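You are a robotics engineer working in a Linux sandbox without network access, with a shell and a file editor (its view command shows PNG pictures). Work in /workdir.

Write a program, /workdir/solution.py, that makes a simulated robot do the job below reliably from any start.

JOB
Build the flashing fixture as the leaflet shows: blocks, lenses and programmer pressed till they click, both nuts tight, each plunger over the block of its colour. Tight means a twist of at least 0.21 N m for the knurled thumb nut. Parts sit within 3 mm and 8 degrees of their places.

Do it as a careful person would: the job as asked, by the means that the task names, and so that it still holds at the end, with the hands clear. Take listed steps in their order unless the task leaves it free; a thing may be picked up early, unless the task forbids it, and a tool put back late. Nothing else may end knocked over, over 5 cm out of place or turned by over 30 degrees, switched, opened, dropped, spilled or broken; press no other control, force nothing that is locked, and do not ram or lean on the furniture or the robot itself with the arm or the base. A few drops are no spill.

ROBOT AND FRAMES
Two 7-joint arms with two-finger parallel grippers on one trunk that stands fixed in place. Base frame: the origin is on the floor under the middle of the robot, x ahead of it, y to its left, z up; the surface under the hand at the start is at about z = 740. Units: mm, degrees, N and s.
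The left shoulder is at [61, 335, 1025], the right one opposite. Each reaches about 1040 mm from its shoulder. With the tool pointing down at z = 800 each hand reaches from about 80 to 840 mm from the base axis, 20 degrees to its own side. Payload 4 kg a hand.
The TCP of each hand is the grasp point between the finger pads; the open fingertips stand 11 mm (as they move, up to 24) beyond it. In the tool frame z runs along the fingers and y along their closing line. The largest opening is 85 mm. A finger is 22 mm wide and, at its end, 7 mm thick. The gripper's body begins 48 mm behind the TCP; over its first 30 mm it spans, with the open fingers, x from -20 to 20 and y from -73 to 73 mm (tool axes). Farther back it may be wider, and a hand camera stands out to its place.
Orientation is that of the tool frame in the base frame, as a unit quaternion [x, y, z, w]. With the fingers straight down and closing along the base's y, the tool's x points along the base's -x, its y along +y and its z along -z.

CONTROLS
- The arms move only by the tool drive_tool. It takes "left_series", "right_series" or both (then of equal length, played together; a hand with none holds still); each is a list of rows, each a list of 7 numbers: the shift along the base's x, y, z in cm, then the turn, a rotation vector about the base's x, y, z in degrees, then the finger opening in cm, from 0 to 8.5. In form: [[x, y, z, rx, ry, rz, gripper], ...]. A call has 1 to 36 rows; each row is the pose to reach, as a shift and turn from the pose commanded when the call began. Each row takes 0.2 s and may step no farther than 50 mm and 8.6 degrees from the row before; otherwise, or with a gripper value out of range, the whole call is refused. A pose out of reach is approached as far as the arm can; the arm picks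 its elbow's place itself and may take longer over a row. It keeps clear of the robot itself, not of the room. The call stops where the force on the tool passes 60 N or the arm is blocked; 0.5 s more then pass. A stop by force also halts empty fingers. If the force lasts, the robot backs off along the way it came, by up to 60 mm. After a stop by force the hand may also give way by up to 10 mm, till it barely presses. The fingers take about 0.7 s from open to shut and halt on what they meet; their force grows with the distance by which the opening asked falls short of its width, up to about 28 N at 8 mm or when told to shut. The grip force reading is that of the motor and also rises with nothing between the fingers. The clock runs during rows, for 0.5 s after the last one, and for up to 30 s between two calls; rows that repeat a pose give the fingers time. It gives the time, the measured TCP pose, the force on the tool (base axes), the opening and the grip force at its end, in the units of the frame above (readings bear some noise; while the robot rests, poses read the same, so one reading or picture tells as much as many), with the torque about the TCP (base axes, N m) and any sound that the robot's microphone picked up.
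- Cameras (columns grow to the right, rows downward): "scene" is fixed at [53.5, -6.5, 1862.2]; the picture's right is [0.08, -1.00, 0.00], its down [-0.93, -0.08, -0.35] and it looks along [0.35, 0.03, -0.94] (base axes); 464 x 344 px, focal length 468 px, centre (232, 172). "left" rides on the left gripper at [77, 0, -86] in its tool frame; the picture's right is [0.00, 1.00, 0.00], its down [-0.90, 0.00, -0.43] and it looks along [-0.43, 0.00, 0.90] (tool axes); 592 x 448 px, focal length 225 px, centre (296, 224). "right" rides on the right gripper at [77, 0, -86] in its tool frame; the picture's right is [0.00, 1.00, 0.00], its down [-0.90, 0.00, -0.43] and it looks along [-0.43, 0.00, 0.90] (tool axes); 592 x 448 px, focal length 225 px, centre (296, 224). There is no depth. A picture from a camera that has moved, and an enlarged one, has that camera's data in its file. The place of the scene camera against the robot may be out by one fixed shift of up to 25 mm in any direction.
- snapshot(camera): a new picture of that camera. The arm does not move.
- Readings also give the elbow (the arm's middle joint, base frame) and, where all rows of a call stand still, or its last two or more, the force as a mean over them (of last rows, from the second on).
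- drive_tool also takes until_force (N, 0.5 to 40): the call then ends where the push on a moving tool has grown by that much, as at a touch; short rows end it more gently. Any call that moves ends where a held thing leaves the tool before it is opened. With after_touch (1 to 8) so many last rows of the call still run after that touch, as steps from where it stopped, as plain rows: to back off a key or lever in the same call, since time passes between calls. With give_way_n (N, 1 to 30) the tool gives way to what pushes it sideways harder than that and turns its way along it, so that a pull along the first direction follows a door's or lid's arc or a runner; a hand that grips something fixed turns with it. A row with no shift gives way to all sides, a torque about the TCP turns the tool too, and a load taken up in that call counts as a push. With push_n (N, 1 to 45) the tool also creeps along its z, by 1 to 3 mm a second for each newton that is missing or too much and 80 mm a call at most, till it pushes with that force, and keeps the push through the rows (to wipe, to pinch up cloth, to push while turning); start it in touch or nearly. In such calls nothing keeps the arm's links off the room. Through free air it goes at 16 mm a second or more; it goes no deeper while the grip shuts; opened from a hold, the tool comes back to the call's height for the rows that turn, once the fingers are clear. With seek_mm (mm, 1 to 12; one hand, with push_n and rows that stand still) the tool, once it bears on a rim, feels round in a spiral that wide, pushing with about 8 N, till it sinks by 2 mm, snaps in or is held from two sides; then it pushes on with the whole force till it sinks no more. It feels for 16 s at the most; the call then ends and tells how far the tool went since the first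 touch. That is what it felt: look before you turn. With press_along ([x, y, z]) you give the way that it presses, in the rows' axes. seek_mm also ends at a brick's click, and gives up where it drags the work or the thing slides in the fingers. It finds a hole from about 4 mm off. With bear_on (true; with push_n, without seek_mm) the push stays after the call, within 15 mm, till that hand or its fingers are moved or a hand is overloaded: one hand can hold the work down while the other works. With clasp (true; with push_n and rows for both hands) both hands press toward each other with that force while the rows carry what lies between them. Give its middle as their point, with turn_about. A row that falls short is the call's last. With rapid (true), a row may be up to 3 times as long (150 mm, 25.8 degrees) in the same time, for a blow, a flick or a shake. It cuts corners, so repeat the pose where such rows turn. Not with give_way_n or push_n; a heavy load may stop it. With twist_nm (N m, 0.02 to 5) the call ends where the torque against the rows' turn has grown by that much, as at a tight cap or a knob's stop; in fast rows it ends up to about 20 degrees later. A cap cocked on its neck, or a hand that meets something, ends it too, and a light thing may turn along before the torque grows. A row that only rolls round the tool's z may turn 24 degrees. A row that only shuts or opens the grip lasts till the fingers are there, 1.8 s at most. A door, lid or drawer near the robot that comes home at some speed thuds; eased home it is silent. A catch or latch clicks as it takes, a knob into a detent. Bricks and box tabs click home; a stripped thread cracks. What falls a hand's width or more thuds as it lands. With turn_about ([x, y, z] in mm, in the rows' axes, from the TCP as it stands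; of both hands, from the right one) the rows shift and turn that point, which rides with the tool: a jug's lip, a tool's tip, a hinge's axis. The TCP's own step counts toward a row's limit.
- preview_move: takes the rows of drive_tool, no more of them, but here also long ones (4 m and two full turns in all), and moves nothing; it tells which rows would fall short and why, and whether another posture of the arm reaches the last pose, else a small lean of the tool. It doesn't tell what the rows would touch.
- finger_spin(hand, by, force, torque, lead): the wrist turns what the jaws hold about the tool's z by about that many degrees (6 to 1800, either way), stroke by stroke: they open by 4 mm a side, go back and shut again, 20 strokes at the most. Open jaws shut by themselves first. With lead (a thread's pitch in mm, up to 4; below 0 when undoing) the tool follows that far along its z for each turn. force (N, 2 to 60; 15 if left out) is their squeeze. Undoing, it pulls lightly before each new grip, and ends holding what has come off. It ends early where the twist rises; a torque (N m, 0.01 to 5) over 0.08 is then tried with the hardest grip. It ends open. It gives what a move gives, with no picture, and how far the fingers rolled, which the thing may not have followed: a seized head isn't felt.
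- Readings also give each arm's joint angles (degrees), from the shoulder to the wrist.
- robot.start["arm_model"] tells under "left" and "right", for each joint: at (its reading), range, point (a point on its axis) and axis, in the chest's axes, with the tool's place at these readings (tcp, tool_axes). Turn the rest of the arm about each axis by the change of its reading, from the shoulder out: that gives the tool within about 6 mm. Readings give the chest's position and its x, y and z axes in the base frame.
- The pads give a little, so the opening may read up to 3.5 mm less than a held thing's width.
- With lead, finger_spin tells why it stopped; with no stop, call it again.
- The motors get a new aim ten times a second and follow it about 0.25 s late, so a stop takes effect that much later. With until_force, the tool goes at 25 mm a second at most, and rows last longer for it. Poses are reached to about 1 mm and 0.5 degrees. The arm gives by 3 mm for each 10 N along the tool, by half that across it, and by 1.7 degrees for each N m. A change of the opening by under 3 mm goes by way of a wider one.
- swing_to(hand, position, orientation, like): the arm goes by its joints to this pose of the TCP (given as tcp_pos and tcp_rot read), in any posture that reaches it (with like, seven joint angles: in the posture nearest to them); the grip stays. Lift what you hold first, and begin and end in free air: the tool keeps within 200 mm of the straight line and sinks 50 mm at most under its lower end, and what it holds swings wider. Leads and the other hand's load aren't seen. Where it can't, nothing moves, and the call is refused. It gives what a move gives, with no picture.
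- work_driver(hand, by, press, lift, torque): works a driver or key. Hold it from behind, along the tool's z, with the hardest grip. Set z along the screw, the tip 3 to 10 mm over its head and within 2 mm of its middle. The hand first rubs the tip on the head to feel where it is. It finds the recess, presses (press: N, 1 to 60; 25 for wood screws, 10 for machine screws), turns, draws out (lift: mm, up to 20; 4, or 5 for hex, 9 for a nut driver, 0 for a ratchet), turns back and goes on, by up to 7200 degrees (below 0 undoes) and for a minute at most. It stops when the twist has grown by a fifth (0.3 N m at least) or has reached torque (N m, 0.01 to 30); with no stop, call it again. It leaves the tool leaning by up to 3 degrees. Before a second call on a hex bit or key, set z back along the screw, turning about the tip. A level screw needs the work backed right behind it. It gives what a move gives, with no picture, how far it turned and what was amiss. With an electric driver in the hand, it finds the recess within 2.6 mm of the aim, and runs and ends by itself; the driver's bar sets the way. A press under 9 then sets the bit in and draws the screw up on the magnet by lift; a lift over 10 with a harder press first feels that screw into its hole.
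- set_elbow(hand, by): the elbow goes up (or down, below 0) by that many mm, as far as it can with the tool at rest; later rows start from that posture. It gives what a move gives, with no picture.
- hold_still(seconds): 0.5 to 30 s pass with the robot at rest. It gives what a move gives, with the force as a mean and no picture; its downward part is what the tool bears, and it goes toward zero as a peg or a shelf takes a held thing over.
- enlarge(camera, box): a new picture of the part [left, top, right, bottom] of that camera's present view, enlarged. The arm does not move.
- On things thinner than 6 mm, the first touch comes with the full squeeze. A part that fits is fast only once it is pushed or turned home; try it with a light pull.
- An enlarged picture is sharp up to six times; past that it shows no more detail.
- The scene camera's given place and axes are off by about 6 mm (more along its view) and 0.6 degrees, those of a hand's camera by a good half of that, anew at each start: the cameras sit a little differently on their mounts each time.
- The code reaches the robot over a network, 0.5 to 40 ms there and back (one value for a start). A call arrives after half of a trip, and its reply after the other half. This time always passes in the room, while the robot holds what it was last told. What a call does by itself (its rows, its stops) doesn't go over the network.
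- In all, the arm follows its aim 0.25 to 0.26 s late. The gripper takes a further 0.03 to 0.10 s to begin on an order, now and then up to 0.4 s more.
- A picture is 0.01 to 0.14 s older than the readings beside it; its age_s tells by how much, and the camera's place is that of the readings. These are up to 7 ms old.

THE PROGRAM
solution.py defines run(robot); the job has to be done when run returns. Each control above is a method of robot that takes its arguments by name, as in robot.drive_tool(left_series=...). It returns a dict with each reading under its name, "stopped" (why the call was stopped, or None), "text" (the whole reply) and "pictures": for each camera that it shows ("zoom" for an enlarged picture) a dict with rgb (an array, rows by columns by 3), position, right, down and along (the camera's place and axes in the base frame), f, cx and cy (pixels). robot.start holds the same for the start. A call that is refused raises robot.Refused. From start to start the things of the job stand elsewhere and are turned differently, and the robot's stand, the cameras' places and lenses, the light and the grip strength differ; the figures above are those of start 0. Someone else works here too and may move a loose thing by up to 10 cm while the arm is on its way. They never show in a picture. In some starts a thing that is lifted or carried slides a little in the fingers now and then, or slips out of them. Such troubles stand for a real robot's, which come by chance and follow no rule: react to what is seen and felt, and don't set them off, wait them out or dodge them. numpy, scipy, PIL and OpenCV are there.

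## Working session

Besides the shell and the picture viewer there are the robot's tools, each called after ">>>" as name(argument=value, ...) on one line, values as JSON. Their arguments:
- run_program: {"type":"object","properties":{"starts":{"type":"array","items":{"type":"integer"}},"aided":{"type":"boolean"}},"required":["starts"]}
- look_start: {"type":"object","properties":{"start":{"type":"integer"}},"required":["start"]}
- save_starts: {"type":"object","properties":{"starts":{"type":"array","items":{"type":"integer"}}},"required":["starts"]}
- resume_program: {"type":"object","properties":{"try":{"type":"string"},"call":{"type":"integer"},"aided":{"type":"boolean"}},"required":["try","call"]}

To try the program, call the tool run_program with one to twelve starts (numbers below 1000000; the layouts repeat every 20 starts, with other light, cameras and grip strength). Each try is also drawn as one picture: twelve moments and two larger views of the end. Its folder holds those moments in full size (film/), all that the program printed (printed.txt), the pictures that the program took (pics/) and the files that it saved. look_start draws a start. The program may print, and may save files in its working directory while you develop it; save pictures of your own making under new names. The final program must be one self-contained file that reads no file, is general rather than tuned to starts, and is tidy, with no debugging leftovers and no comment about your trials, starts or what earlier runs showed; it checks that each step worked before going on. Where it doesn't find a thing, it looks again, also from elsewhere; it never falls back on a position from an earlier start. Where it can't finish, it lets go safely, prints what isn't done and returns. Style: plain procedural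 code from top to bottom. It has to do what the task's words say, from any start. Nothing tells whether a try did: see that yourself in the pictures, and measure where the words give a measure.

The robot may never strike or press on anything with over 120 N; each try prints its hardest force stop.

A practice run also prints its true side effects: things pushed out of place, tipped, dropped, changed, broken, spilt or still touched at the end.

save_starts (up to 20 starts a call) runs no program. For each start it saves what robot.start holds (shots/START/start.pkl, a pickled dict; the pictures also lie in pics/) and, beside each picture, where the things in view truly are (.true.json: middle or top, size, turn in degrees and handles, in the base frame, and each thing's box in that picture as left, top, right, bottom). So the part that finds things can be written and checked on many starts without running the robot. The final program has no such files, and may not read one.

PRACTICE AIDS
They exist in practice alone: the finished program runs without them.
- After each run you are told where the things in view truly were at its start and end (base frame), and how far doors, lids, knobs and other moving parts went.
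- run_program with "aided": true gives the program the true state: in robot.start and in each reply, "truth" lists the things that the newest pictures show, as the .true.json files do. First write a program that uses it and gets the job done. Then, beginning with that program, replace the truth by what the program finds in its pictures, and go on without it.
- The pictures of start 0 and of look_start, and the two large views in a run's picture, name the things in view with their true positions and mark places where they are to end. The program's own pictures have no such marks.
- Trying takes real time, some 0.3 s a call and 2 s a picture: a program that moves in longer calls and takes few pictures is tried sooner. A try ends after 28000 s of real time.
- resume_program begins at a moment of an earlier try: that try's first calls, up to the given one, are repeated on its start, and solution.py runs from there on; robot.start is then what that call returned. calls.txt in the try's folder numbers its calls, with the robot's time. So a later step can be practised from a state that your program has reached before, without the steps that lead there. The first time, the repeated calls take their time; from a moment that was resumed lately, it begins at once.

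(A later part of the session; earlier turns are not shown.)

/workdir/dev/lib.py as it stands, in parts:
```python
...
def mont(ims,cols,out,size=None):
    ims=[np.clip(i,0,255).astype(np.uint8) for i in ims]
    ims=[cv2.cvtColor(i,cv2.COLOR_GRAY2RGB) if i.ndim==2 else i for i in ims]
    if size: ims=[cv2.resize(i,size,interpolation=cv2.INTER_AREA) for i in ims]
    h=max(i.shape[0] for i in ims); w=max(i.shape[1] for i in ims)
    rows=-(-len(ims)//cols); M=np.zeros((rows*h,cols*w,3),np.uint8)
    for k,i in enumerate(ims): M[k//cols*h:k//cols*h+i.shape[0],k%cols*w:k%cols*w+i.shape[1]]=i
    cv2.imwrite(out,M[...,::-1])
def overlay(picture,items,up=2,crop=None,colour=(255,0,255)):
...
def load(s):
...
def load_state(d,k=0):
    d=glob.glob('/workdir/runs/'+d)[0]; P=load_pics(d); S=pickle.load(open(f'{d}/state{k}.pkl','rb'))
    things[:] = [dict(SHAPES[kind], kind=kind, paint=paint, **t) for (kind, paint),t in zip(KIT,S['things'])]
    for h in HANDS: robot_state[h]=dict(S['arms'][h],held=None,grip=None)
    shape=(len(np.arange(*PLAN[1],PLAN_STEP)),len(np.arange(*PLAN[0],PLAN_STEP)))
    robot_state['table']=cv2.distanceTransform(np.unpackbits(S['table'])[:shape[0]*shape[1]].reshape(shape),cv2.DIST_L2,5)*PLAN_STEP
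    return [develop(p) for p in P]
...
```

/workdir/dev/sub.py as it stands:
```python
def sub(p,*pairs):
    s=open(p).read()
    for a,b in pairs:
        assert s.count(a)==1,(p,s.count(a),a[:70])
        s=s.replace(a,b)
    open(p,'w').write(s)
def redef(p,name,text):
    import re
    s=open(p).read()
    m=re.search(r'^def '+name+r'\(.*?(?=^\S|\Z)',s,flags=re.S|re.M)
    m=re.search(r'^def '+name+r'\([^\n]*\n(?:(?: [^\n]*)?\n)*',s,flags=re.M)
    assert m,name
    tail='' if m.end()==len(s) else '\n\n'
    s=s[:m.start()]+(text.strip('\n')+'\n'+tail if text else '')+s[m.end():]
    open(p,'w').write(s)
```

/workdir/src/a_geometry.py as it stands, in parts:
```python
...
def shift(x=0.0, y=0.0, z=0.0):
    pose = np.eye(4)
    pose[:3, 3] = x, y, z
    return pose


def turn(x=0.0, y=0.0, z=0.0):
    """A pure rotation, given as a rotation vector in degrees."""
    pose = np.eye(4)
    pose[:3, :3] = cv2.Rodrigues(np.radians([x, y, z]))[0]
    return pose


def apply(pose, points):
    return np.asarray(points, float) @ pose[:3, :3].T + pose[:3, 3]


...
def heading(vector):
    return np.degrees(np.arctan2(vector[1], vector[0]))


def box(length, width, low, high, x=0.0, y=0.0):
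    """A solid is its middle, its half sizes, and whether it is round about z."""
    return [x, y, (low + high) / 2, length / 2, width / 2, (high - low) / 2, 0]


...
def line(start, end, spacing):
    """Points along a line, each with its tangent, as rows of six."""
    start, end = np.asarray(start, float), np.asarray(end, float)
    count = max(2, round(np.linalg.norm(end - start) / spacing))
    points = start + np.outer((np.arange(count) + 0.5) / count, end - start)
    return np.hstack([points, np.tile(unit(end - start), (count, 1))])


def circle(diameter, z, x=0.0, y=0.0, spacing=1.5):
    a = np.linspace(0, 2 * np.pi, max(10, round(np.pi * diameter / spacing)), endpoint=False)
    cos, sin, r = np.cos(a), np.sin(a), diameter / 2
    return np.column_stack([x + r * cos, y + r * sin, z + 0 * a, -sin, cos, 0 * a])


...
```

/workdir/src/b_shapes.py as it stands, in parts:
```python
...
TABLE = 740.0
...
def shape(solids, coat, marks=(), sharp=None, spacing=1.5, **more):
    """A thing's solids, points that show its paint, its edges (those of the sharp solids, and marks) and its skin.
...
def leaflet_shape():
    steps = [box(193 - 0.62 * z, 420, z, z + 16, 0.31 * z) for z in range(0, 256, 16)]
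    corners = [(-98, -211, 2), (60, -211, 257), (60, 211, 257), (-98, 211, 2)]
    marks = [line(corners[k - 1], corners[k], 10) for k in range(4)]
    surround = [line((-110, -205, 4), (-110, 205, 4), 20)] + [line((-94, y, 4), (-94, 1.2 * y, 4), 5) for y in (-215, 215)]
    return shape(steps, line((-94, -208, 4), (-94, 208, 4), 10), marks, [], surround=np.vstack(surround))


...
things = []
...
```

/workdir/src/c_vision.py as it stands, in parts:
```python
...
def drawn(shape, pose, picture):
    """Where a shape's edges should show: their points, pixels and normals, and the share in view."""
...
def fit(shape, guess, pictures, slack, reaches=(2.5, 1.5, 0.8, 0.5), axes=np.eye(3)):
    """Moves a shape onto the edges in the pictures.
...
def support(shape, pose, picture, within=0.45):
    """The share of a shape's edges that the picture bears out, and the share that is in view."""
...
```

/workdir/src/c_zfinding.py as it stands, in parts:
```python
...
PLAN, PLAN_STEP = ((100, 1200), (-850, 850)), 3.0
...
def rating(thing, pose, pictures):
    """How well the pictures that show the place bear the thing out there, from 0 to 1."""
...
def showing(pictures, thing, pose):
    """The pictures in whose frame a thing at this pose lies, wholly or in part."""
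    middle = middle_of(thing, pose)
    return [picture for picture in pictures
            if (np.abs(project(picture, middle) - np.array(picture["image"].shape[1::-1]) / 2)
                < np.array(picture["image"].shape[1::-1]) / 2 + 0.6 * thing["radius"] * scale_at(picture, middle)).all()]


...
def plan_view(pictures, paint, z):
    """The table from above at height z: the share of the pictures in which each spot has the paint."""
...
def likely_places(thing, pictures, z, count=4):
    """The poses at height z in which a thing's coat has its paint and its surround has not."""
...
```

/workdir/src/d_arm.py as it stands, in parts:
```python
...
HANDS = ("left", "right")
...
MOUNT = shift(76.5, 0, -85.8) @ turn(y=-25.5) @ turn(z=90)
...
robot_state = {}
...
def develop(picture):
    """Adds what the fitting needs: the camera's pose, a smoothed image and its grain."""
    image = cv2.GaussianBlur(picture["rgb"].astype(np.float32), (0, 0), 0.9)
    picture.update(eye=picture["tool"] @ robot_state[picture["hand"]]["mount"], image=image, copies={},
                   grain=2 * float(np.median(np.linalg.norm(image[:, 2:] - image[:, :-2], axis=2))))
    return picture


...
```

```bash
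cd /workdir; sed -n '331,$p' src/f_work.py; cat dev/hooks.py
```

```text
    return clicked()


def roll_to(hand, point, roll, step, lead=0.0, **options):
    """Rolls the upright tool at a point to an angle, in rows of step degrees, along a thread with this lead."""
    start = roll_of(hand, aim(hand))
    rolls = np.linspace(start, roll, 2 + int(abs(roll - start) / step))
    return drive(hand, [tool_pose(hand, point + lead * (r - start) / 360 * UP, r) for r in rolls], **options)


def regrip(hand, point):
    """Opens the fingers, rolls them back for a new stroke, and shuts them. True if they have the nut."""
    set_gap(hand, robot_state[hand]["width"] + 9)
    roll_to(hand, point, STROKE, 23.5)
    set_gap(hand, 0)
    return gripping(hand, robot_state[hand]["width"])


def spin_tight(hand, seat):
    """Spins the nut on its thread down, stroke by stroke, and twists it tight. True if the wrist felt the twist."""
    arm = robot_state[hand]
    nut = measured(hand) @ arm["grip"]
    point = np.array([*(nut[:2, 3] + seat["pose"][:2, 3]) / 2, measured(hand)[2, 3]])
    lowest = point[2] - nut[2, 3] + seat["pose"][2, 3] + 1.5
    for stroke in range(24):
        if stroke and not regrip(hand, point):
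            return False
        stopped = roll_to(hand, point, -STROKE, 23.5, LEAD, twist_nm=0.13)["stopped"]
        point[2] = max(point[2] - LEAD * 2 * STROKE / 360, lowest)
        for twist in TWISTS if stopped else ():
            if regrip(hand, point) and "torque" in str(roll_to(hand, point, STROKE - 66, 2, twist_nm=twist)["stopped"]):
                log("TIGHT", stroke, twist, reading(hand, "grip_force"), STROKE - roll_of(hand, aim(hand))) #DEV
                return True
            log("SLIP", stroke, twist, reading(hand, "grip_force")) #DEV
    return False


def pose_in_seat(hand, thing, seat):
    """The pose in which a new picture shows a part to be in or over its seat; None if it isn't there."""
    picture = look_at(hand, thing, seat["pose"], 15 + seat["slide"])
    poses = [fit(thing, shift(z=z) @ seat["pose"], [picture], (0.4, 0.4, 1.5, 0.3, 0.3, 1))[0]
             for z in np.arange(0, min(seat["depth"] + 3, 40), 3)]
    scores = [support(thing, pose, picture)[0] for pose in poses]
    pose = poses[np.argmax(np.add(scores, 0.1 * (np.arange(len(poses)) == 0)))]
    log("END", name_of(thing), between(seat["pose"], pose)[:3], np.array(scores), truth_error(thing, pose)) #DEV
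    return pose if max(scores) > 0.45 else None


def is_seated(pose, seat):
    return pose is not None and np.linalg.norm(pose[:3, 3] - seat["pose"][:3, 3]) < 2.5 and tilt_of(pose) < 5


def mark_fitted(thing, pose, seat):
    thing.update(pose=shift(*pose[:2, 3], seat["pose"][2, 3]) @ turn(z=heading(pose[:3, 0])), fitted=True)


def follow_seat(hand, seat):
    """Measures the seat anew from where the hand hovers over it; if the base has been moved, the hand goes along."""
    if not look_at_seat(hand, seat):
        hover = inverse(seat["pose"]) @ aim(hand)
        rise(hand, max(0, TABLE + 200 - aim(hand)[2, 3]))
        find_base()
        seat["pose"] = seat["host"]["pose"] @ seat["place"]
        if travel(hand, seat["pose"] @ hover):
            settle(hand)
            look_at_seat(hand, seat)


def workable(hand, goal):
    """Whether the arm reaches a pose, with room for its wrist."""
    return strain(hand, goal) < 1.1 and clearance(WRIST_SOLIDS, goal, cloud(robot_state[hand]["held"])) > 0


def feed_in(plan):
    """Carries the held part to its seat and feeds it in. True if it is in."""
    hand, seat, end = plan["hand"], plan["seat"], plan["end"]
    arm, depth = robot_state[hand], seat["depth"]
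    for _ in range(4):
        there = travel(hand, shift(z=clear_height(hand, end, depth + 14)) @ end @ inverse(arm["grip"]))
        if not holding(hand) or not there:
            return False
        look_in_hand(hand)
        follow_seat(hand, seat)
        if not holding(hand):
            return False
        end = nearest_twin(arm["held"], seat["pose"], end)
        goal = end @ inverse(arm["grip"])
        if not workable(hand, shift(z=max(plan["release"], 0)) @ goal):
            return False
        if apart(goal, aim(hand)) > 15 or angle(goal[:3, 2], aim(hand)[:3, 2]) > 6:
            continue
        move(hand, at_height(goal, aim(hand)[2, 3]), 10)
        if arm["samples"] < 4:
            settle(hand)
        lower(hand, shift(z=depth + 5) @ goal, 6)
        if not holding(hand):
            return False
        log("ENTER", between(shift(z=depth + 5) @ goal, measured(hand))) #DEV
        if seat["way"] == "click":
            inside = press_in(hand, goal, depth)
        elif seat["way"] == "screw":
            inside = slide_in(hand, goal, depth, 5, 11.5)
        else:
            inside = slide_in(hand, goal, depth, plan["release"] or -1.5, plan["release"] + min(6, depth - 3))
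        log("HOME", inside, between(goal, measured(hand)), reading(hand, "force")) #DEV
        if not holding(hand) or inside:
            return bool(arm["held"])
        move(hand, at_height(aim(hand), goal[2, 3] + depth + 14), 10)
    return False


def make_fast(hand, thing, seat):
    """Tightens the held part in its seat if it is a nut, lets go, and checks it. True if it is fitted."""
    tight = seat["way"] != "screw" or spin_tight(hand, seat)
    let_go(hand)
    pose = pose_in_seat(hand, thing, seat)
    if not is_seated(pose, seat):
        follow_seat(hand, seat)
        pose = pose_in_seat(hand, thing, seat)
    fitted = clicked() if seat["way"] == "click" else tight and is_seated(pose, seat)
    if fitted:
        mark_fitted(thing, pose if is_seated(pose, seat) else seat["pose"], seat)
    elif pose is None:
        lose(thing, [seat["pose"][:3, 3]])
    else:
        thing.update(pose=pose, sure=True)
    return fitted


def parts_for(seat):
    return [thing for thing in loose_parts() if (thing["kind"], thing["paint"]) == (seat["kind"], seat["paint"])]


def locate(seat):
    """Makes sure where the parts for a seat are, and where any that got lost. True if one has fallen home."""
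    seat["pose"] = seat["host"]["pose"] @ seat["place"]
    for thing in parts_for(seat):
        last_seen = thing["places"] if thing["pose"] is None else [middle_of(thing)]
        if not thing["sure"] and any(np.linalg.norm(place[:2] - seat["pose"][:2, 3]) < 30 for place in last_seen):
            inspect_seat(thing, seat)
            thing["places"] = [] if thing["sure"] else last_seen
        if is_seated(thing["pose"], seat) and (seat["way"] == "slide" or seat["way"] == "click" and clicked()):
            mark_fitted(thing, thing["pose"], seat)
            return True
    for thing in parts_for(seat) + [thing for thing in loose_parts() if thing["places"]]:
        if not thing["sure"]:
            search(thing)
    return False


def choose(seat):
    """The part to move next for a seat's sake, and the plan for it; None and None if there is none."""
    wanted = [thing for thing in parts_for(seat) if thing["pose"] is not None]
    there = [thing for thing in wanted if apart(thing["pose"], seat["pose"]) < 10]
    for plan_for in (plan_hard_move,) if there and seat["way"] == "screw" else PLANNERS:
        plans = [(thing, plan_for(thing, thing["pose"], seat)) for thing in there or wanted]
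        if any(plan for _, plan in plans):
            return min((pair for pair in plans if pair[1]), key=lambda pair: pair[1]["cost"])
    for other in loose_parts():
        if other["pose"] is not None and any(0 < apart(other["pose"], thing["pose"]) < 55 for thing in wanted):
            plan = plan_aside(other)
            if plan:
                return other, plan
    return None, None


def forget_failures():
    for hand in HANDS:
        robot_state[hand]["failed"] = []


def assemble(seat):
    """Brings a part to its seat. True if it is fitted."""
    forget_failures()
    robot_state["heard"], doubts = "", 0
    for _ in range(14):
        if locate(seat):
            return True
        thing, plan = choose(seat)
        if plan is None:
            log("NOPLAN", name_of(seat)) #DEV
            doubts += 1
            if doubts > 3:
                return False
            forget_failures()
            for thing in parts_for(seat):
                thing["sure"] = False
            continue
        hand, start = plan["hand"], plan["start"]
        log("JOB", name_of(thing), plan["seat"]["way"], hand, round(plan["cost"], 1), plan["release"], between(turn(), plan["grip"])) #DEV
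        on_thread = seat["way"] == "screw" and apart(start, seat["pose"]) < 3 and start[2, 3] < seat["pose"][2, 3] + 11
        if not take(thing, plan) or not (on_thread or lift(hand)):
            continue
        if plan["seat"] is not seat:
            set_down(hand, plan["end"])
        elif not (on_thread or feed_in(plan)):
            robot_state[hand]["failed"].append(plan["end"] @ inverse(plan["grip"]))
        elif make_fast(hand, thing, seat):
            return True
        if holding(hand):
            put_back(hand, start)
        if holding(hand):
            return False
    return False


# ---------------------------------------------------------------- the job

def withdraw():
    """Lowers whatever is still held till it rests, lets go of it, and takes both hands away from the work."""
    for hand in HANDS:
        if holding(hand):
            lower(hand, at_height(aim(hand), TABLE), 4)
            let_go(hand)
    for hand in HANDS:
        travel(hand, park_pose(hand))


def run(robot):
    connect(robot)
    to_do = seats()
    try:
        if survey():
            dump_state(len(to_do)) #DEV
            while to_do and assemble(to_do[0]):
                to_do.pop(0)
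                dump_state(len(to_do)) #DEV
    except robot.Refused as refusal:
        print("The robot refused a call:", refusal)
    withdraw()
    print("Not done: " + ", ".join(map(name_of, to_do)) if to_do else "The fixture is built.")


import pickle as _pickle, time as _time
np.set_printoptions(precision=2, suppress=True, linewidth=200)
_LOG = open('log.txt', 'w'); _T0 = _time.time(); _N = [0, 0]
LIMIT = 6000
def probe(*a): pass
def log(*a): print(*a, file=_LOG, flush=True)
_call = call
def call(control, **kw):
    if _time.time() - _T0 > LIMIT: raise RuntimeError('LIMIT')
    try: r = _call(control, **kw)
    except Exception as e:
        log('  !', control, repr(e)[:300]); raise
    _N[0] += 1
    h = kw.get('hand') or kw.get('camera') or ('left' if 'left_series' in kw else 'right')
    if control in ('enlarge', 'snapshot', 'hold_still'): return r
    extra = [f'{k}: {v}' for k, v in r.items() if not k.startswith(('left_', 'right_', 'left j', 'right j', 'chest')) and k not in ('clock', 'stopped', 'text', 'pictures', 'truth', 'arm_model')]
    opts = {k: (len(v) if k.endswith('series') else v) for k, v in kw.items() if k != 'hand'}
    if h + '_tcp_pos' in r:
        log(f"  #{_N[0]} {r['clock']} [{_time.time()-_T0:.0f}] {control[:5]} {opts} {r[h+'_tcp_pos']} F{r[h+'_force']} T{r[h+'_torque'][2]} g{r[h+'_finger_gap']}/{r[h+'_grip_force']} j{[round(a) for a in r[h+'_joint angles']]}", *[e[:260] for e in extra])
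    else: log(f'  #{_N[0]}', control, opts, r['text'][:300].replace('\n', ' | '))
    return r
_take = take_picture
def take_picture(hand, *a, **k):
    p = _take(hand, *a, **k); _N[1] += 1; p['id'] = _N[1]
    q = {k: p[k] for k in ('hand', 'tool', 'f', 'centre', 'rgb', 'gap', 'id')}
    q['rgb'] = cv2.imencode('.jpg', p['rgb'][..., ::-1], [cv2.IMWRITE_JPEG_QUALITY, 97, cv2.IMWRITE_JPEG_SAMPLING_FACTOR, cv2.IMWRITE_JPEG_SAMPLING_FACTOR_444])[1]
    q['mount'] = robot_state[hand]['mount']; q['call'] = _N[0]
    q['poses'] = [t['pose'] for t in things]; q['grey'] = robot_state[hand].get('grey')
    q['held'] = next((i for i, t in enumerate(things) if t is robot_state[hand]['held']), None); q['grip'] = robot_state[hand]['grip']
    with open('pics.pkl', 'ab') as f: _pickle.dump(q, f)
    log(f'  pic {_N[1]} (call {_N[0]})')
    return p
_TRUTH = [[]]
_call2 = call
def call(control, **kw):
    r = _call2(control, **kw)
    if r.get('truth'): _TRUTH[0] = r['truth']
    return r
_CENTRE = dict(plunger=-12, block=12.5, ring=8, nut=7.5, bush=8, sleeve=20, programmer=15, plate=4, bar=5, base=58, lens=8)
def truth_error(t, pose):
    c = [x for x in _TRUTH[0] if t['kind'] in x['name'] and (t['paint'] not in SOCKETS or t['paint'] in x['name'])]
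    if not c: return None
    p = apply(pose, (0, 0, _CENTRE[t['kind']]))
    x = min(c, key=lambda x: np.linalg.norm(p - x['centre']))
    return 'T%s yaw %.1f/%s tilt %.1f/%s' % ((p - x['centre']).round(1), heading(pose[:3, 0]), x.get('yaw'), angle(pose[:3, 2], UP), x.get('tilt'))
def dump_state(n):
    log('DONE', 20 - n, 'call', _N[0], 'clock', robot_state['reading'].get('clock'), 'MB', __import__('resource').getrusage(0).ru_maxrss // 1024)
    keep = ('pose', 'fitted', 'sure', 'places', 'score')
    S = dict(call=_N[0], left=n, things=[{k: t[k] for k in keep if k in t} for t in things],
             arms={h: {k: v for k, v in robot_state[h].items() if k not in ('held', 'grip')} for h in HANDS},
             table=np.packbits(robot_state['table'] > 0))
    _pickle.dump(S, open(f'state{20 - n}.pkl', 'wb'))
```

```bash
cd /workdir; export OMP_NUM_THREADS=1 OPENBLAS_NUM_THREADS=1; cat > dev/p12.py <<'EOF'
exec(open('/workdir/dev/lib.py').read())
import json
for f in sorted(glob.glob('/workdir/shots/*/pics/000_scene.true.json')+glob.glob('/workdir/shots/*/*.true.json'))[:3]: print(f)
P=load_state('022_start311',0)
L=things[3]; print(L['pose'][:3,3],heading(L['pose'][:3,0]),L['score'])
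V=showing(P[:12],L,L['pose'])
print([p['id'] for p in V])
mont([overlay(p,[(L,L['pose'])],1) for p in V[:6]],3,'a.png')
EOF
python3 dev/p12.py; ls runs | grep -E '^02[0-2]' | head -40; ls shots | head -30
```

```text
/workdir/shots/0/pics/000_scene.true.json
/workdir/shots/1/pics/000_scene.true.json
/workdir/shots/10/pics/000_scene.true.json
[826.57   0.06 740.07] 0.4144989717783542 0.6350783492912901
[3, 6, 9, 12]
020_start119
020_start132
020_start134
020_start135
020_start136
020_start137
020_start138
020_start141
020_start145
020_start149
021_start201
021_start203
021_start205
021_start207
021_start209
021_start210
021_start212
021_start214
021_start217
021_start219
022_start300
022_start302
022_start304
022_start306
022_start308
022_start311
022_start313
022_start315
022_start316
022_start318
0
1
10
11
12
13
14
15
16
17
18
19
2
3
4
5
6
7
8
9
```

View /workdir/a.png

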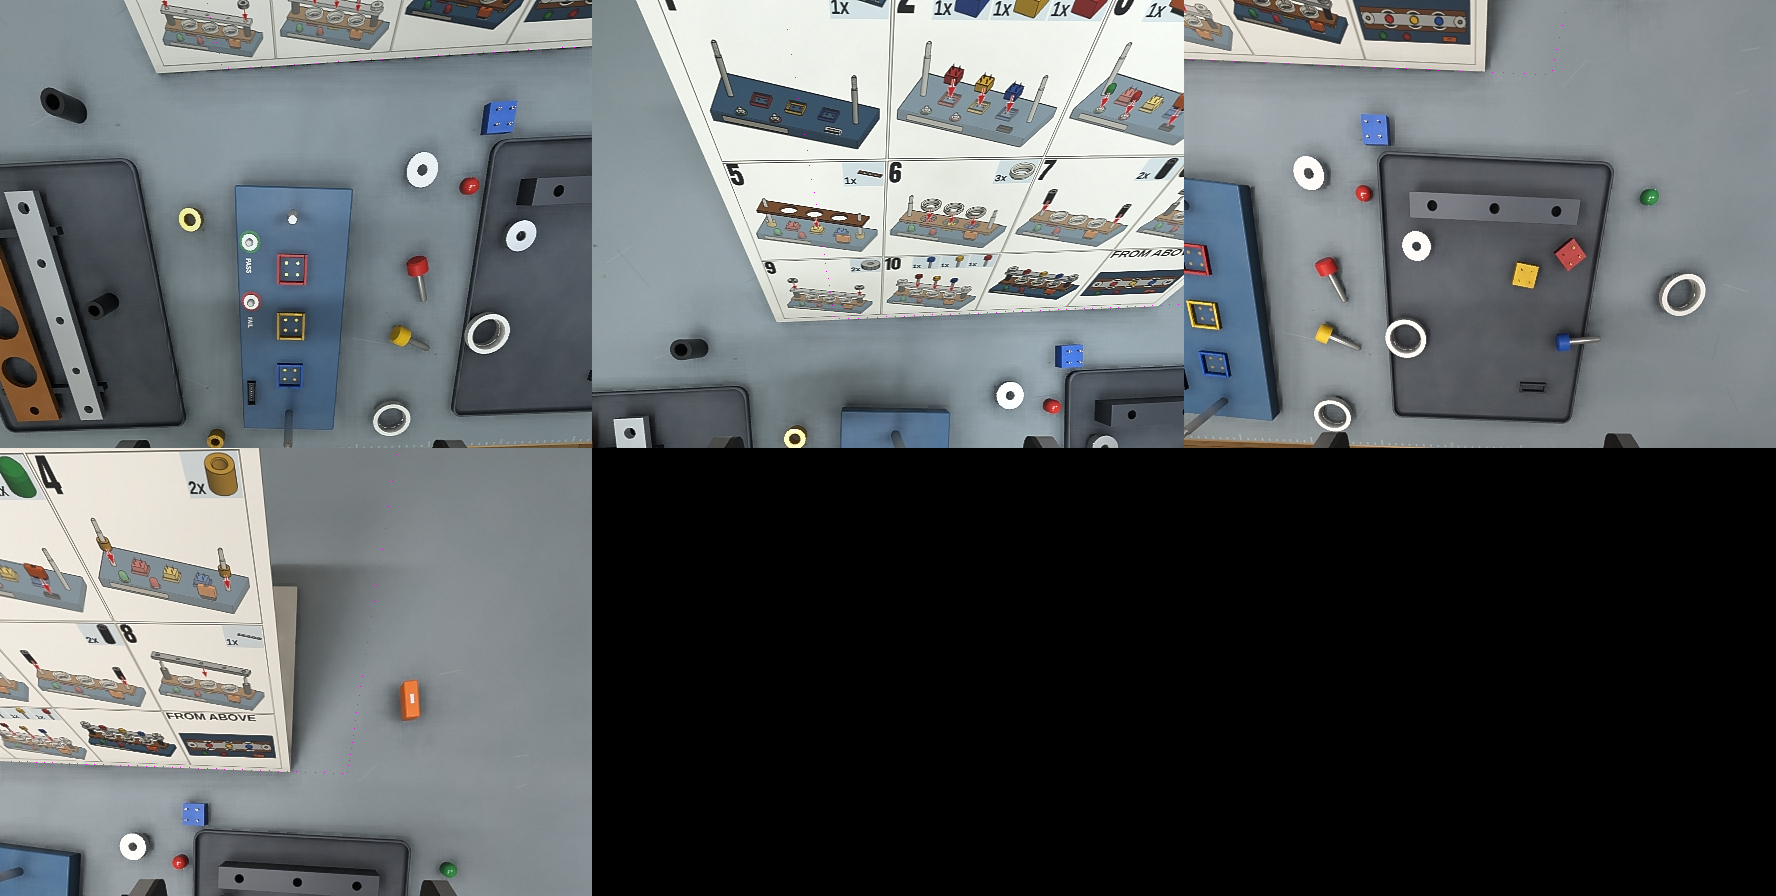

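```bash
cd /workdir; python3 - <<'EOF'
import json,glob
for s in range(20):
    out=[]
    for f in sorted(glob.glob(f'shots/{s}/pics/*.true.json')):
        T=json.load(open(f))
        T=T if isinstance(T,list) else T.get('things',T)
        for x in T:
            if 'leaf' in str(x.get('name')) or 'stand' in str(x.get('name')): out.append({k:v for k,v in x.items() if k!='box'})
    print(s,out[:1])
EOF
```

```text
0 []
1 []
2 []
3 []
4 []
5 []
6 []
7 []
8 []
9 []
10 []
11 []
12 []
13 []
14 []
15 []
16 []
17 []
18 []
19 []
```

```bash
cd /workdir; export OMP_NUM_THREADS=1 OPENBLAS_NUM_THREADS=1; cat > dev/p13.py <<'EOF'
exec(open('/workdir/dev/lib.py').read())
def first(d,n):
    out=[]
    with open(os.path.join(d,'pics.pkl'),'rb') as f:
        for _ in range(n):
            out.append(pickle.load(f))
            if out[-1]['rgb'].ndim<3: out[-1]['rgb']=np.ascontiguousarray(cv2.imdecode(out[-1]['rgb'],1)[...,::-1])
    return out
load_pics=lambda d: first(d,12)
for d in sorted(glob.glob('/workdir/runs/02[012]_*'),key=lambda d:int(d.split('start')[1])%20):
    try: P=load_state(os.path.basename(d),0)
    except Exception as e: print(d,e); continue
    L=things[3]; was=L['pose']; V=showing(P,L,was)
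    prof=[]
    for dy in range(-120,121,15):
        q=fit(L,was@shift(y=dy),V,(8,8,.5,.1,.1,4),(8,5,3,2,1.2,.8))[0]
        prof.append((rating(L,q,V),(inverse(was)@q)[1,3]))
    b=max(prof)
    print(os.path.basename(d),int(d.split('start')[1])%20,was[:2,3].round(),round(heading(was[:3,0]),1),round(L['score'],2),'best',np.round(b,2))
EOF
time python3 dev/p13.py
```

```text
022_start300 0 [734.  14.] -4.0 0.67 best [ 0.62 -0.02]
020_start141 1 [756.  50.] 0.0 0.6 best [ 0.64 -0.07]
021_start201 1 [755.  50.] -0.1 0.56 best [0.76 0.08]
022_start302 2 [740. -73.] -0.3 0.39 best [ 0.45 -0.82]
021_start203 3 [1017.   35.] -2.7 0.47 best [  0.65 120.91]
022_start304 4 [834. 202.] 5.4 0.78 best [0.78 0.02]
020_start145 5 [770. 116.] 1.2 0.7 best [0.72 0.05]
021_start205 5 [770. 116.] 1.3 0.62 best [0.61 0.05]
022_start306 6 [835. 138.] -2.5 0.67 best [ 0.68 -0.08]
021_start207 7 [943.  28.] 1.4 1.0 best [1. 0.]
022_start308 8 [787. 237.] -8.6 0.7 best [0.69 0.05]
021_start209 9 [785. 142.] 3.1 0.48 best [ 0.48 -0.02]
020_start149 9 [784. 147.] 3.1 0.75 best [ 0.75 -0.03]
021_start210 10 [780. 221.] -6.4 0.75 best [0.76 0.03]
022_start311 11 [827.   0.] 0.4 0.64 best [ 0.91 63.11]
021_start212 12 [719. 114.] 2.3 0.43 best [0.43 0.01]
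020_start132 12 [720. 114.] 2.3 0.42 best [0.43 0.11]
022_start313 13 [736.  24.] 2.3 0.31 best [ 0.46 61.96]
021_start214 14 [767. 102.] -3.9 0.59 best [ 0.61 -0.04]
020_start134 14 [767. 102.] -3.9 0.57 best [ 0.59 -0.  ]
020_start135 15 [814. 121.] -0.6 0.75 best [0.73 0.4 ]
022_start315 15 [814. 121.] -0.6 0.74 best [0.73 0.15]
020_start136 16 [836. 164.] -5.3 0.68 best [0.69 0.  ]
022_start316 16 [836. 163.] -5.2 0.71 best [ 0.7 -0. ]
020_start137 17 [775.  79.] 0.3 0.73 best [ 0.77 -2.07]
021_start217 17 [775.  84.] 0.2 0.69 best [0.66 0.08]
022_start318 18 [777.  29.] 1.8 0.85 best [ 0.83 -0.02]
020_start138 18 [777.  29.] 1.7 0.8 best [ 0.8  -0.03]
020_start119 19 [730.  27.] 3.1 0.65 best [ 0.57 -0.14]
021_start219 19 [728.  27.] 3.5 0.56 best [0.57 0.01]
real	0m22.393s
user	0m21.927s
sys	0m0.171s
```

```bash
cd /workdir; export OMP_NUM_THREADS=1 OPENBLAS_NUM_THREADS=1; cat > dev/p14.py <<'EOF'
exec(open('/workdir/dev/p13.py').read().split('for d in')[0])
ims=[]
def draw(p,L,q,col):
    _,px,_,_=drawn(L,q,p)
    for u,v in px: cv2.circle(p['im'],(int(round(u)),int(round(v))),2,col,-1)
for n,dy in (('021_start203',121),('022_start313',62),('022_start302',0),('021_start212',0)):
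    P=load_state(n,0); L=things[3]; was=L['pose']; V=showing(P,L,was@shift(y=dy))
    q=fit(L,was@shift(y=dy),V,(8,8,.5,.1,.1,4),(8,5,3,2,1.2,.8))[0]
    V=sorted(V,key=lambda p:-support(L,q,p)[1])[:4]
    print(n,[(p['id'],np.round(support(L,q,p),2).tolist()) for p in V])
    for p in V:
        p['im']=p['rgb'].copy(); draw(p,L,was,(255,0,0)); draw(p,L,q,(255,0,255)); ims.append(p['im'])
    ims+=[ims[-1]*0]*(4-len(V))
mont(ims,4,'a.png',(444,336))
EOF
python3 dev/p14.py
```

```text
021_start203 [(6, [0.83, 0.45]), (12, [0.03, 0.25]), (5, [0.0, 0.24])]
022_start313 [(6, [0.1, 0.58]), (3, [0.89, 0.47]), (12, [0.24, 0.45]), (5, [0.1, 0.39])]
022_start302 [(12, [0.2, 0.59]), (9, [0.91, 0.47]), (6, [0.39, 0.46]), (3, [0.64, 0.35])]
021_start212 [(6, [0.03, 0.51]), (3, [0.87, 0.48]), (5, [0.18, 0.44]), (12, [0.37, 0.43])]
```

View /workdir/a.png

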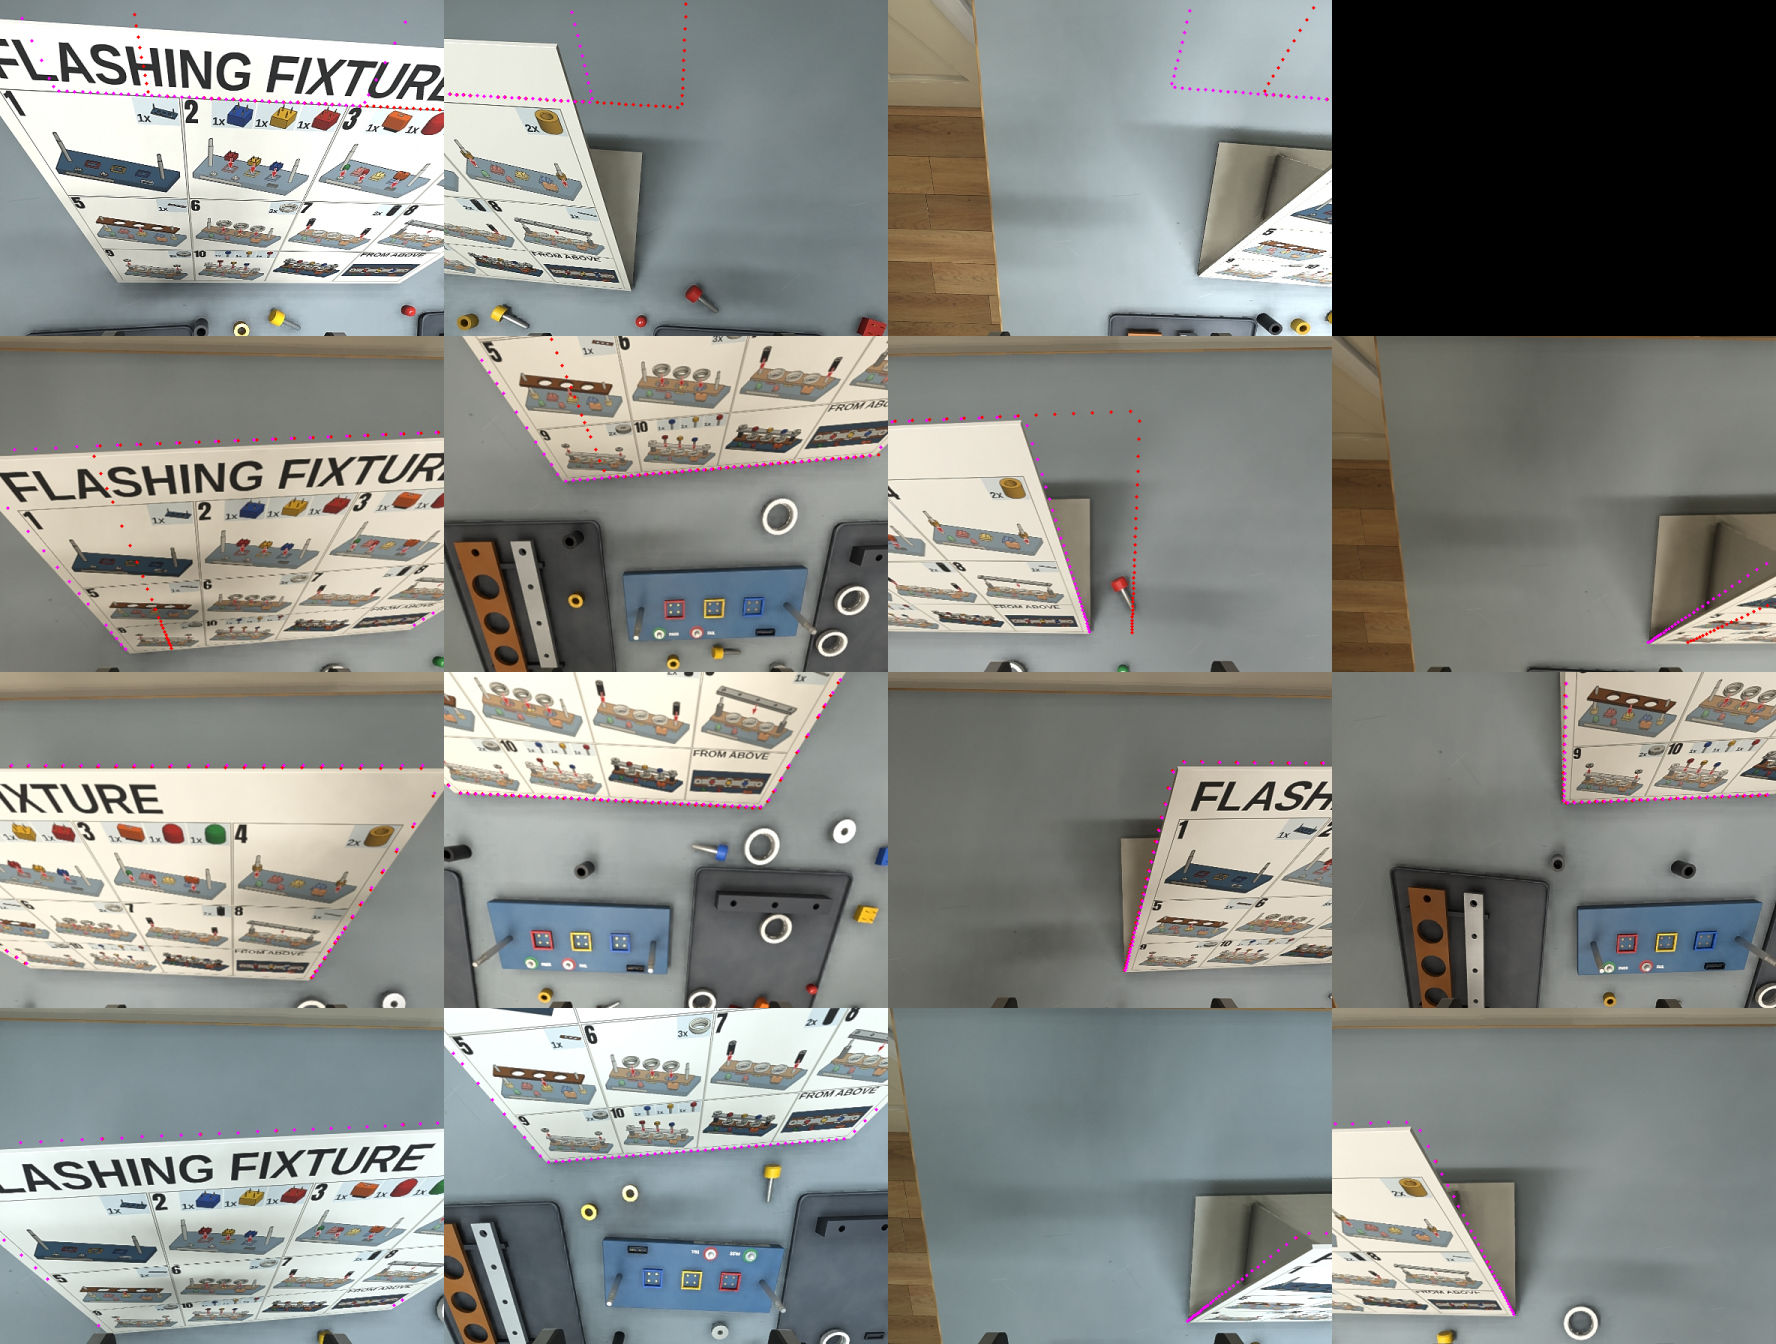

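```bash
cd /workdir; export OMP_NUM_THREADS=1 OPENBLAS_NUM_THREADS=1; cat > dev/p15.py <<'EOF'
exec(open('/workdir/dev/p13.py').read().split('for d in')[0])
D=[]
for n in ('022_start300','022_start302','021_start212','022_start304','020_start145','022_start306','022_start308','021_start214','020_start135','022_start318'):
    P=load_state(n,0); L=things[3]; D.append((L['pose'],showing(P,L,L['pose'])))
things[:]=[]
def model(w,x,z):
    corners = [(-98, -w, 2), (x, -w, z), (x, w, z), (-98, w, 2)]
    return dict(edges=np.vstack([line(corners[k - 1], corners[k], 10) for k in range(4)]),barrels=[],solids=[box(1,1,-50,-49)])
res=[]
for w in (209,210,211):
  for x in range(56,92,4):
    for z in range(228,260,4):
        M=model(w,x,z); s=[]
        for pose,V in D[:5]:
            q=fit(M,pose,V,(3,3,.1,.05,.05,1),(3,1.5))[0]
            r=np.array([support(M,q,p,1.0) for p in V]); s.append((r[:,0]*r[:,1]).sum()/r[:,1].sum())
        res.append((np.mean(s),w,x,z,np.round(s,2)))
for r in sorted(res,key=lambda r:-r[0])[:10]: print(r)
EOF
time python3 dev/p15.py
```

```text
(np.float64(0.7067017793752461), 211, 60, 252, array([0.91, 0.67, 0.7 , 0.63, 0.63]))
(np.float64(0.700020138200344), 211, 56, 256, array([0.78, 0.66, 0.71, 0.69, 0.67]))
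(np.float64(0.6658100533861532), 210, 56, 256, array([0.68, 0.68, 0.68, 0.64, 0.65]))
(np.float64(0.661908646591372), 211, 64, 248, array([0.78, 0.66, 0.59, 0.63, 0.65]))
(np.float64(0.6569156066335253), 210, 60, 252, array([0.79, 0.61, 0.67, 0.62, 0.59]))
(np.float64(0.6563484847176527), 211, 56, 252, array([0.69, 0.63, 0.62, 0.68, 0.66]))
(np.float64(0.6509280021826498), 211, 56, 240, array([0.69, 0.63, 0.66, 0.66, 0.62]))
(np.float64(0.6507625930129081), 211, 60, 256, array([0.69, 0.63, 0.62, 0.66, 0.65]))
(np.float64(0.6483820005387162), 211, 56, 248, array([0.69, 0.62, 0.61, 0.65, 0.66]))
(np.float64(0.6480845771831083), 209, 60, 252, array([0.79, 0.6 , 0.63, 0.63, 0.59]))
real	0m9.596s
user	0m9.463s
sys	0m0.124s
```

```bash
cd /workdir; export OMP_NUM_THREADS=1 OPENBLAS_NUM_THREADS=1; cat > dev/p15.py <<'EOF'
exec(open('/workdir/dev/p13.py').read().split('for d in')[0])
def model(w,a,l):
    x,z=-98+l*np.cos(np.radians(a)),2+l*np.sin(np.radians(a))
    corners = [(-98, -w, 2), (x, -w, z), (x, w, z), (-98, w, 2)]
    return dict(edges=np.vstack([line(corners[k - 1], corners[k], 10) for k in range(4)]),barrels=[],solids=[box(1,1,-50,-49)])
for n in ('022_start300','020_start141','022_start302','021_start212','022_start304','020_start145','022_start306','021_start207','022_start308','020_start149','021_start210','021_start214','020_start135','020_start136','020_start137','022_start318','020_start119'):
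    P=load_state(n,0); L=things[3]; pose,V=L['pose'],showing(P,L,L['pose'])
    things[:]=[]; res=[]
    for w in (210.5,):
      for a in np.arange(50,66,1):
        for l in (294,297,300):
            M=model(w,a,l)
            q=fit(M,pose,V,(3,3,.1,.05,.05,1),(3,1.5))[0]
            r=np.array([support(M,q,p,1.0) for p in V]); res.append((round(float((r[:,0]*r[:,1]).sum()/r[:,1].sum()),2),int(a),l))
    print(n,sorted(res)[::-1][:3])
EOF
time python3 dev/p15.py
```

```text
022_start300 [(0.77, 59, 300), (0.75, 59, 294), (0.75, 58, 297)]
020_start141 [(0.82, 60, 297), (0.82, 60, 294), (0.81, 60, 300)]
022_start302 [(0.75, 59, 300), (0.74, 60, 297), (0.74, 60, 294)]
021_start212 [(0.76, 61, 300), (0.75, 61, 297), (0.74, 61, 294)]
022_start304 [(0.72, 61, 300), (0.72, 60, 300), (0.71, 62, 297)]
020_start145 [(0.75, 61, 294), (0.74, 61, 300), (0.74, 61, 297)]
022_start306 [(0.67, 58, 297), (0.67, 58, 294), (0.66, 58, 300)]
021_start207 [(1.0, 61, 300), (1.0, 61, 297), (1.0, 61, 294)]
022_start308 [(0.75, 59, 300), (0.71, 60, 300), (0.7, 60, 297)]
020_start149 [(0.78, 61, 300), (0.78, 61, 297), (0.77, 61, 294)]
021_start210 [(0.78, 60, 294), (0.77, 61, 300), (0.77, 61, 294)]
021_start214 [(0.76, 60, 300), (0.76, 60, 297), (0.76, 60, 294)]
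020_start135 [(0.84, 61, 300), (0.84, 61, 297), (0.84, 61, 294)]
020_start136 [(0.76, 61, 294), (0.75, 61, 297), (0.74, 61, 300)]
020_start137 [(0.7, 52, 300), (0.69, 55, 300), (0.69, 50, 300)]
022_start318 [(0.93, 59, 300), (0.9, 60, 300), (0.89, 60, 297)]
020_start119 [(0.9, 59, 300), (0.88, 60, 294), (0.86, 60, 300)]
real	0m7.970s
user	0m7.897s
sys	0m0.072s
```

```bash
cd /workdir; export OMP_NUM_THREADS=1 OPENBLAS_NUM_THREADS=1; cp -r src dev/src_old5; cat > /tmp/ed.py <<'EOF'
exec(open('dev/sub.py').read())
redef('src/b_shapes.py','leaflet_shape','''def leaflet_shape():
    def across(start, end, z, spacing):
        return line((0.575 * z - 99, start, z), (0.575 * z - 99, end, z), spacing)

    steps = [box(196 - 0.575 * z, 422, z, z + 16.3, 0.2875 * z) for z in np.arange(16) * 16.3]
    corners = [(0.575 * z - 100, y, z) for y, z in ((-211.3, 2), (-211.3, 261), (211.3, 261), (211.3, 2))]
    marks = [line(corners[k - 1], corners[k], 10) for k in range(4)]
    coat = [across(side * 170, side * 209, z, 5) for side in (-1, 1) for z in (6, 90, 170, 245)]
    coat += [across(-200, 200, z, 15) for z in (6, 245)]
    surround = [across(side * 214, side * 253, z, 5) for side in (-1, 1) for z in (6, 90, 170, 245)]
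    surround += [across(-200, 200, z, 15) + (x, 0, 0, 0, 0, 0) for x, z in ((-16, 6), (40, 245))]
    return shape(steps, np.vstack(coat), marks, [], surround=np.vstack(surround))
''')
redef('src/c_zfinding.py','likely_places','''def likely_places(thing, pictures, z, count=4):
    """The poses at height z in which a thing's coat has its paint and its surround has not."""
    views = {level: cv2.GaussianBlur(plan_view(pictures, thing["paint"], z + level), (0, 0), 0.6)
             for level in set(thing["coat"][:, 2])}
    half = int(np.linalg.norm(thing["surround"][:, :2], axis=1).max() / PLAN_STEP) + 1
    best = yaws = 0
    for yaw in range(-90, 90, 2):
        match = 0
        for level, view in views.items():
            kernel = np.zeros((2 * half + 1,) * 2, np.float32)
            for points, sign in ((thing["coat"], 1), (thing["surround"][:, :3], -1)):
                cells = np.round(apply(turn(z=yaw), points[points[:, 2] == level]) / PLAN_STEP + half).astype(int)
                np.add.at(kernel, (cells[:, 1], cells[:, 0]), sign / len(points))
            match += cv2.filter2D(view, -1, kernel, borderType=cv2.BORDER_CONSTANT)
        yaws, best = np.where(match > best, yaw, yaws), np.maximum(best, match)
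    poses = []
    for _ in range(count):
        column, row = cv2.minMaxLoc(best)[3]
        poses.append(shift(PLAN[0][0] + column * PLAN_STEP, PLAN[1][0] + row * PLAN_STEP, z) @ turn(z=yaws[row, column]))
        cv2.circle(best, (column, row), 20, 0, -1)
    return poses
''')
EOF
python3 /tmp/ed.py; cat > dev/p16.py <<'EOF'
exec(open('/workdir/dev/p13.py').read().split('for d in')[0])
ims=[]
for d in sorted(glob.glob('/workdir/runs/02[012]_*'),key=lambda d:int(d.split('start')[1])%20):
    P=load_state(os.path.basename(d),0)
    L=things[3]; was=L['pose']
    for t in things: t['pose']=None
    for h in HANDS: robot_state[h]['mount']=MOUNT
    P=[develop(p) for p in P]
    t0=time.time(); C=likely_places(L,P,TABLE); t1=time.time()-t0
    R=[]
    for g in C:
        V=showing(P,L,g); q=fit(L,g,V,(8,8,.5,.1,.1,4),(8,5,3,2,1.2,.8))[0]
        R.append((*q[:2,3].round().astype(int).tolist(),round(heading(q[:3,0])),round(float(rating(L,q,V)),2)))
    print(os.path.basename(d),was[:2,3].round(),round(t1,1),C[0][:2,3],R)
EOF
time python3 dev/p16.py
```

```text
022_start300 [734.  14.] 3.1 [733.  14.] [(735, 16, -4, 0.55), (740, 81, -4, 0.22), (731, -80, -4, 0.29), (719, -178, -5, 0.18)]
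020_start141 [756.  50.] 3.1 [757.  47.] [(756, 49, 0, 0.6), (754, -56, -2, 0.21), (756, 115, 0, 0.26), (754, -147, -1, 0.22)]
021_start201 [755.  50.] 3.0 [760.  47.] [(761, 49, 0, 0.64), (763, -49, 0, 0.33), (814, 73, 18, 0.26), (763, 120, 0, 0.31)]
022_start302 [740. -73.] 3.0 [742. -76.] [(738, -74, 0, 0.5), (738, -265, -1, 0.22), (741, -175, 1, 0.25), (739, -12, 0, 0.19)]
021_start203 [1017.   35.] 3.0 [766.  89.] [(767, 92, -2, 0.43), (804, 150, 22, 0.14), (725, -212, -12, 0.07), (762, -106, -3, 0.1)]
022_start304 [834. 202.] 3.0 [838. 206.] [(837, 207, 6, 0.66), (780, 238, 6, 0.06), (830, 274, 6, 0.34), (846, 114, 4, 0.34)]
020_start145 [770. 116.] 3.0 [772. 116.] [(772, 120, 1, 0.55), (771, 10, -1, 0.22), (770, -76, -1, 0.14), (807, 181, 26, 0.15)]
021_start205 [770. 116.] 3.0 [772. 110.] [(771, 109, 2, 0.42), (775, 18, 1, 0.22), (797, 175, 28, 0.16), (774, -94, -1, 0.12)]
022_start306 [835. 138.] 3.0 [838. 140.] [(837, 139, -2, 0.76), (832, 47, -3, 0.29), (840, 211, -2, 0.46), (730, 95, -1, 0.09)]
021_start207 [943.  28.] 3.0 [946.  29.] [(943, 29, 1, 0.9), (798, 28, 1, 0.12), (726, 208, 63, 0.06), (945, -62, 1, 0.65)]
022_start308 [787. 237.] 3.0 [787. 236.] [(789, 235, -9, 0.54), (776, 150, -9, 0.27), (799, 301, -9, 0.25), (760, 45, -8, 0.14)]
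021_start209 [785. 142.] 3.0 [787. 143.] [(788, 139, 3, 0.56), (784, 214, 3, 0.29), (792, 53, 3, 0.29), (833, 4, -69, 0.15)]
020_start149 [784. 147.] 3.1 [784. 143.] [(783, 145, 4, 0.54), (793, 40, 4, 0.22), (776, 229, 5, 0.22), (801, -50, 5, 0.16)]
021_start210 [780. 221.] 3.0 [778. 218.] [(777, 220, -6, 0.52), (785, 278, -5, 0.22), (773, 132, -6, 0.39), (756, 29, -8, 0.16)]
022_start311 [827.   0.] 3.0 [829.  59.] [(830, 62, 0, 0.61), (781, 135, 14, 0.11), (766, 49, -10, 0.06), (831, -37, 0, 0.33)]
021_start212 [719. 114.] 3.0 [721. 110.] [(718, 112, 2, 0.44), (725, 19, 2, 0.28), (749, 167, 20, 0.17), (725, -90, 1, 0.1)]
020_start132 [720. 114.] 3.0 [724. 107.] [(724, 111, 2, 0.48), (738, 167, 24, 0.15), (731, 2, 4, 0.29), (733, -90, 2, 0.18)]
022_start313 [736.  24.] 3.0 [736.  80.] [(736, 85, 2, 0.52), (740, -9, 2, 0.23), (744, -112, 3, 0.16), (776, 128, 20, 0.21)]
021_start214 [767. 102.] 3.0 [766.  98.] [(767, 100, -4, 0.84), (759, -8, -4, 0.47), (755, -97, -3, 0.2), (799, 160, 22, 0.13)]
020_start134 [767. 102.] 3.0 [769.  98.] [(770, 98, -4, 0.74), (762, -9, -4, 0.42), (754, -91, -5, 0.16), (790, 167, 23, 0.13)]
020_start135 [814. 121.] 2.9 [811. 119.] [(811, 123, -1, 0.55), (811, 23, -2, 0.25), (752, 297, 18, 0.06), (782, 180, 9, 0.08)]
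022_start315 [814. 121.] 3.0 [814. 116.] [(814, 118, -1, 0.6), (786, 174, 10, 0.12), (815, 14, -2, 0.26), (753, 296, 18, 0.08)]
020_start136 [836. 164.] 3.0 [838. 167.] [(836, 166, -5, 0.5), (828, 70, -5, 0.46), (843, 242, -5, 0.35), (903, 126, -31, 0.2)]
022_start316 [836. 163.] 3.0 [841. 164.] [(843, 164, -6, 0.52), (834, 76, -6, 0.32), (907, 125, -32, 0.28), (781, 184, 10, 0.07)]
020_start137 [775.  79.] 3.0 [778.  77.] [(777, 77, 1, 0.48), (780, -17, -1, 0.28), (813, 136, 24, 0.17), (778, -117, 0, 0.19)]
021_start217 [775.  84.] 3.0 [778.  83.] [(776, 86, 0, 0.4), (779, -7, 0, 0.22), (821, 133, 24, 0.17), (774, 252, 2, 0.12)]
022_start318 [777.  29.] 3.0 [781.  26.] [(780, 30, 2, 0.48), (785, -65, 0, 0.28), (778, 93, 2, 0.18), (761, 214, 44, 0.12)]
020_start138 [777.  29.] 3.5 [781.  26.] [(780, 32, 2, 0.62), (837, 53, 20, 0.28), (784, -69, 1, 0.22), (778, 97, 2, 0.34)]
020_start119 [730.  27.] 3.3 [730.  20.] [(731, 22, 3, 0.49), (736, -82, 3, 0.19), (726, 92, 4, 0.18), (697, 203, 10, 0.15)]
021_start219 [728.  27.] 3.5 [733.  23.] [(731, 26, 4, 0.62), (736, -82, 4, 0.33), (726, 97, 3, 0.23), (740, -176, 3, 0.15)]
real	1m41.496s
user	1m40.384s
sys	0m0.946s
```

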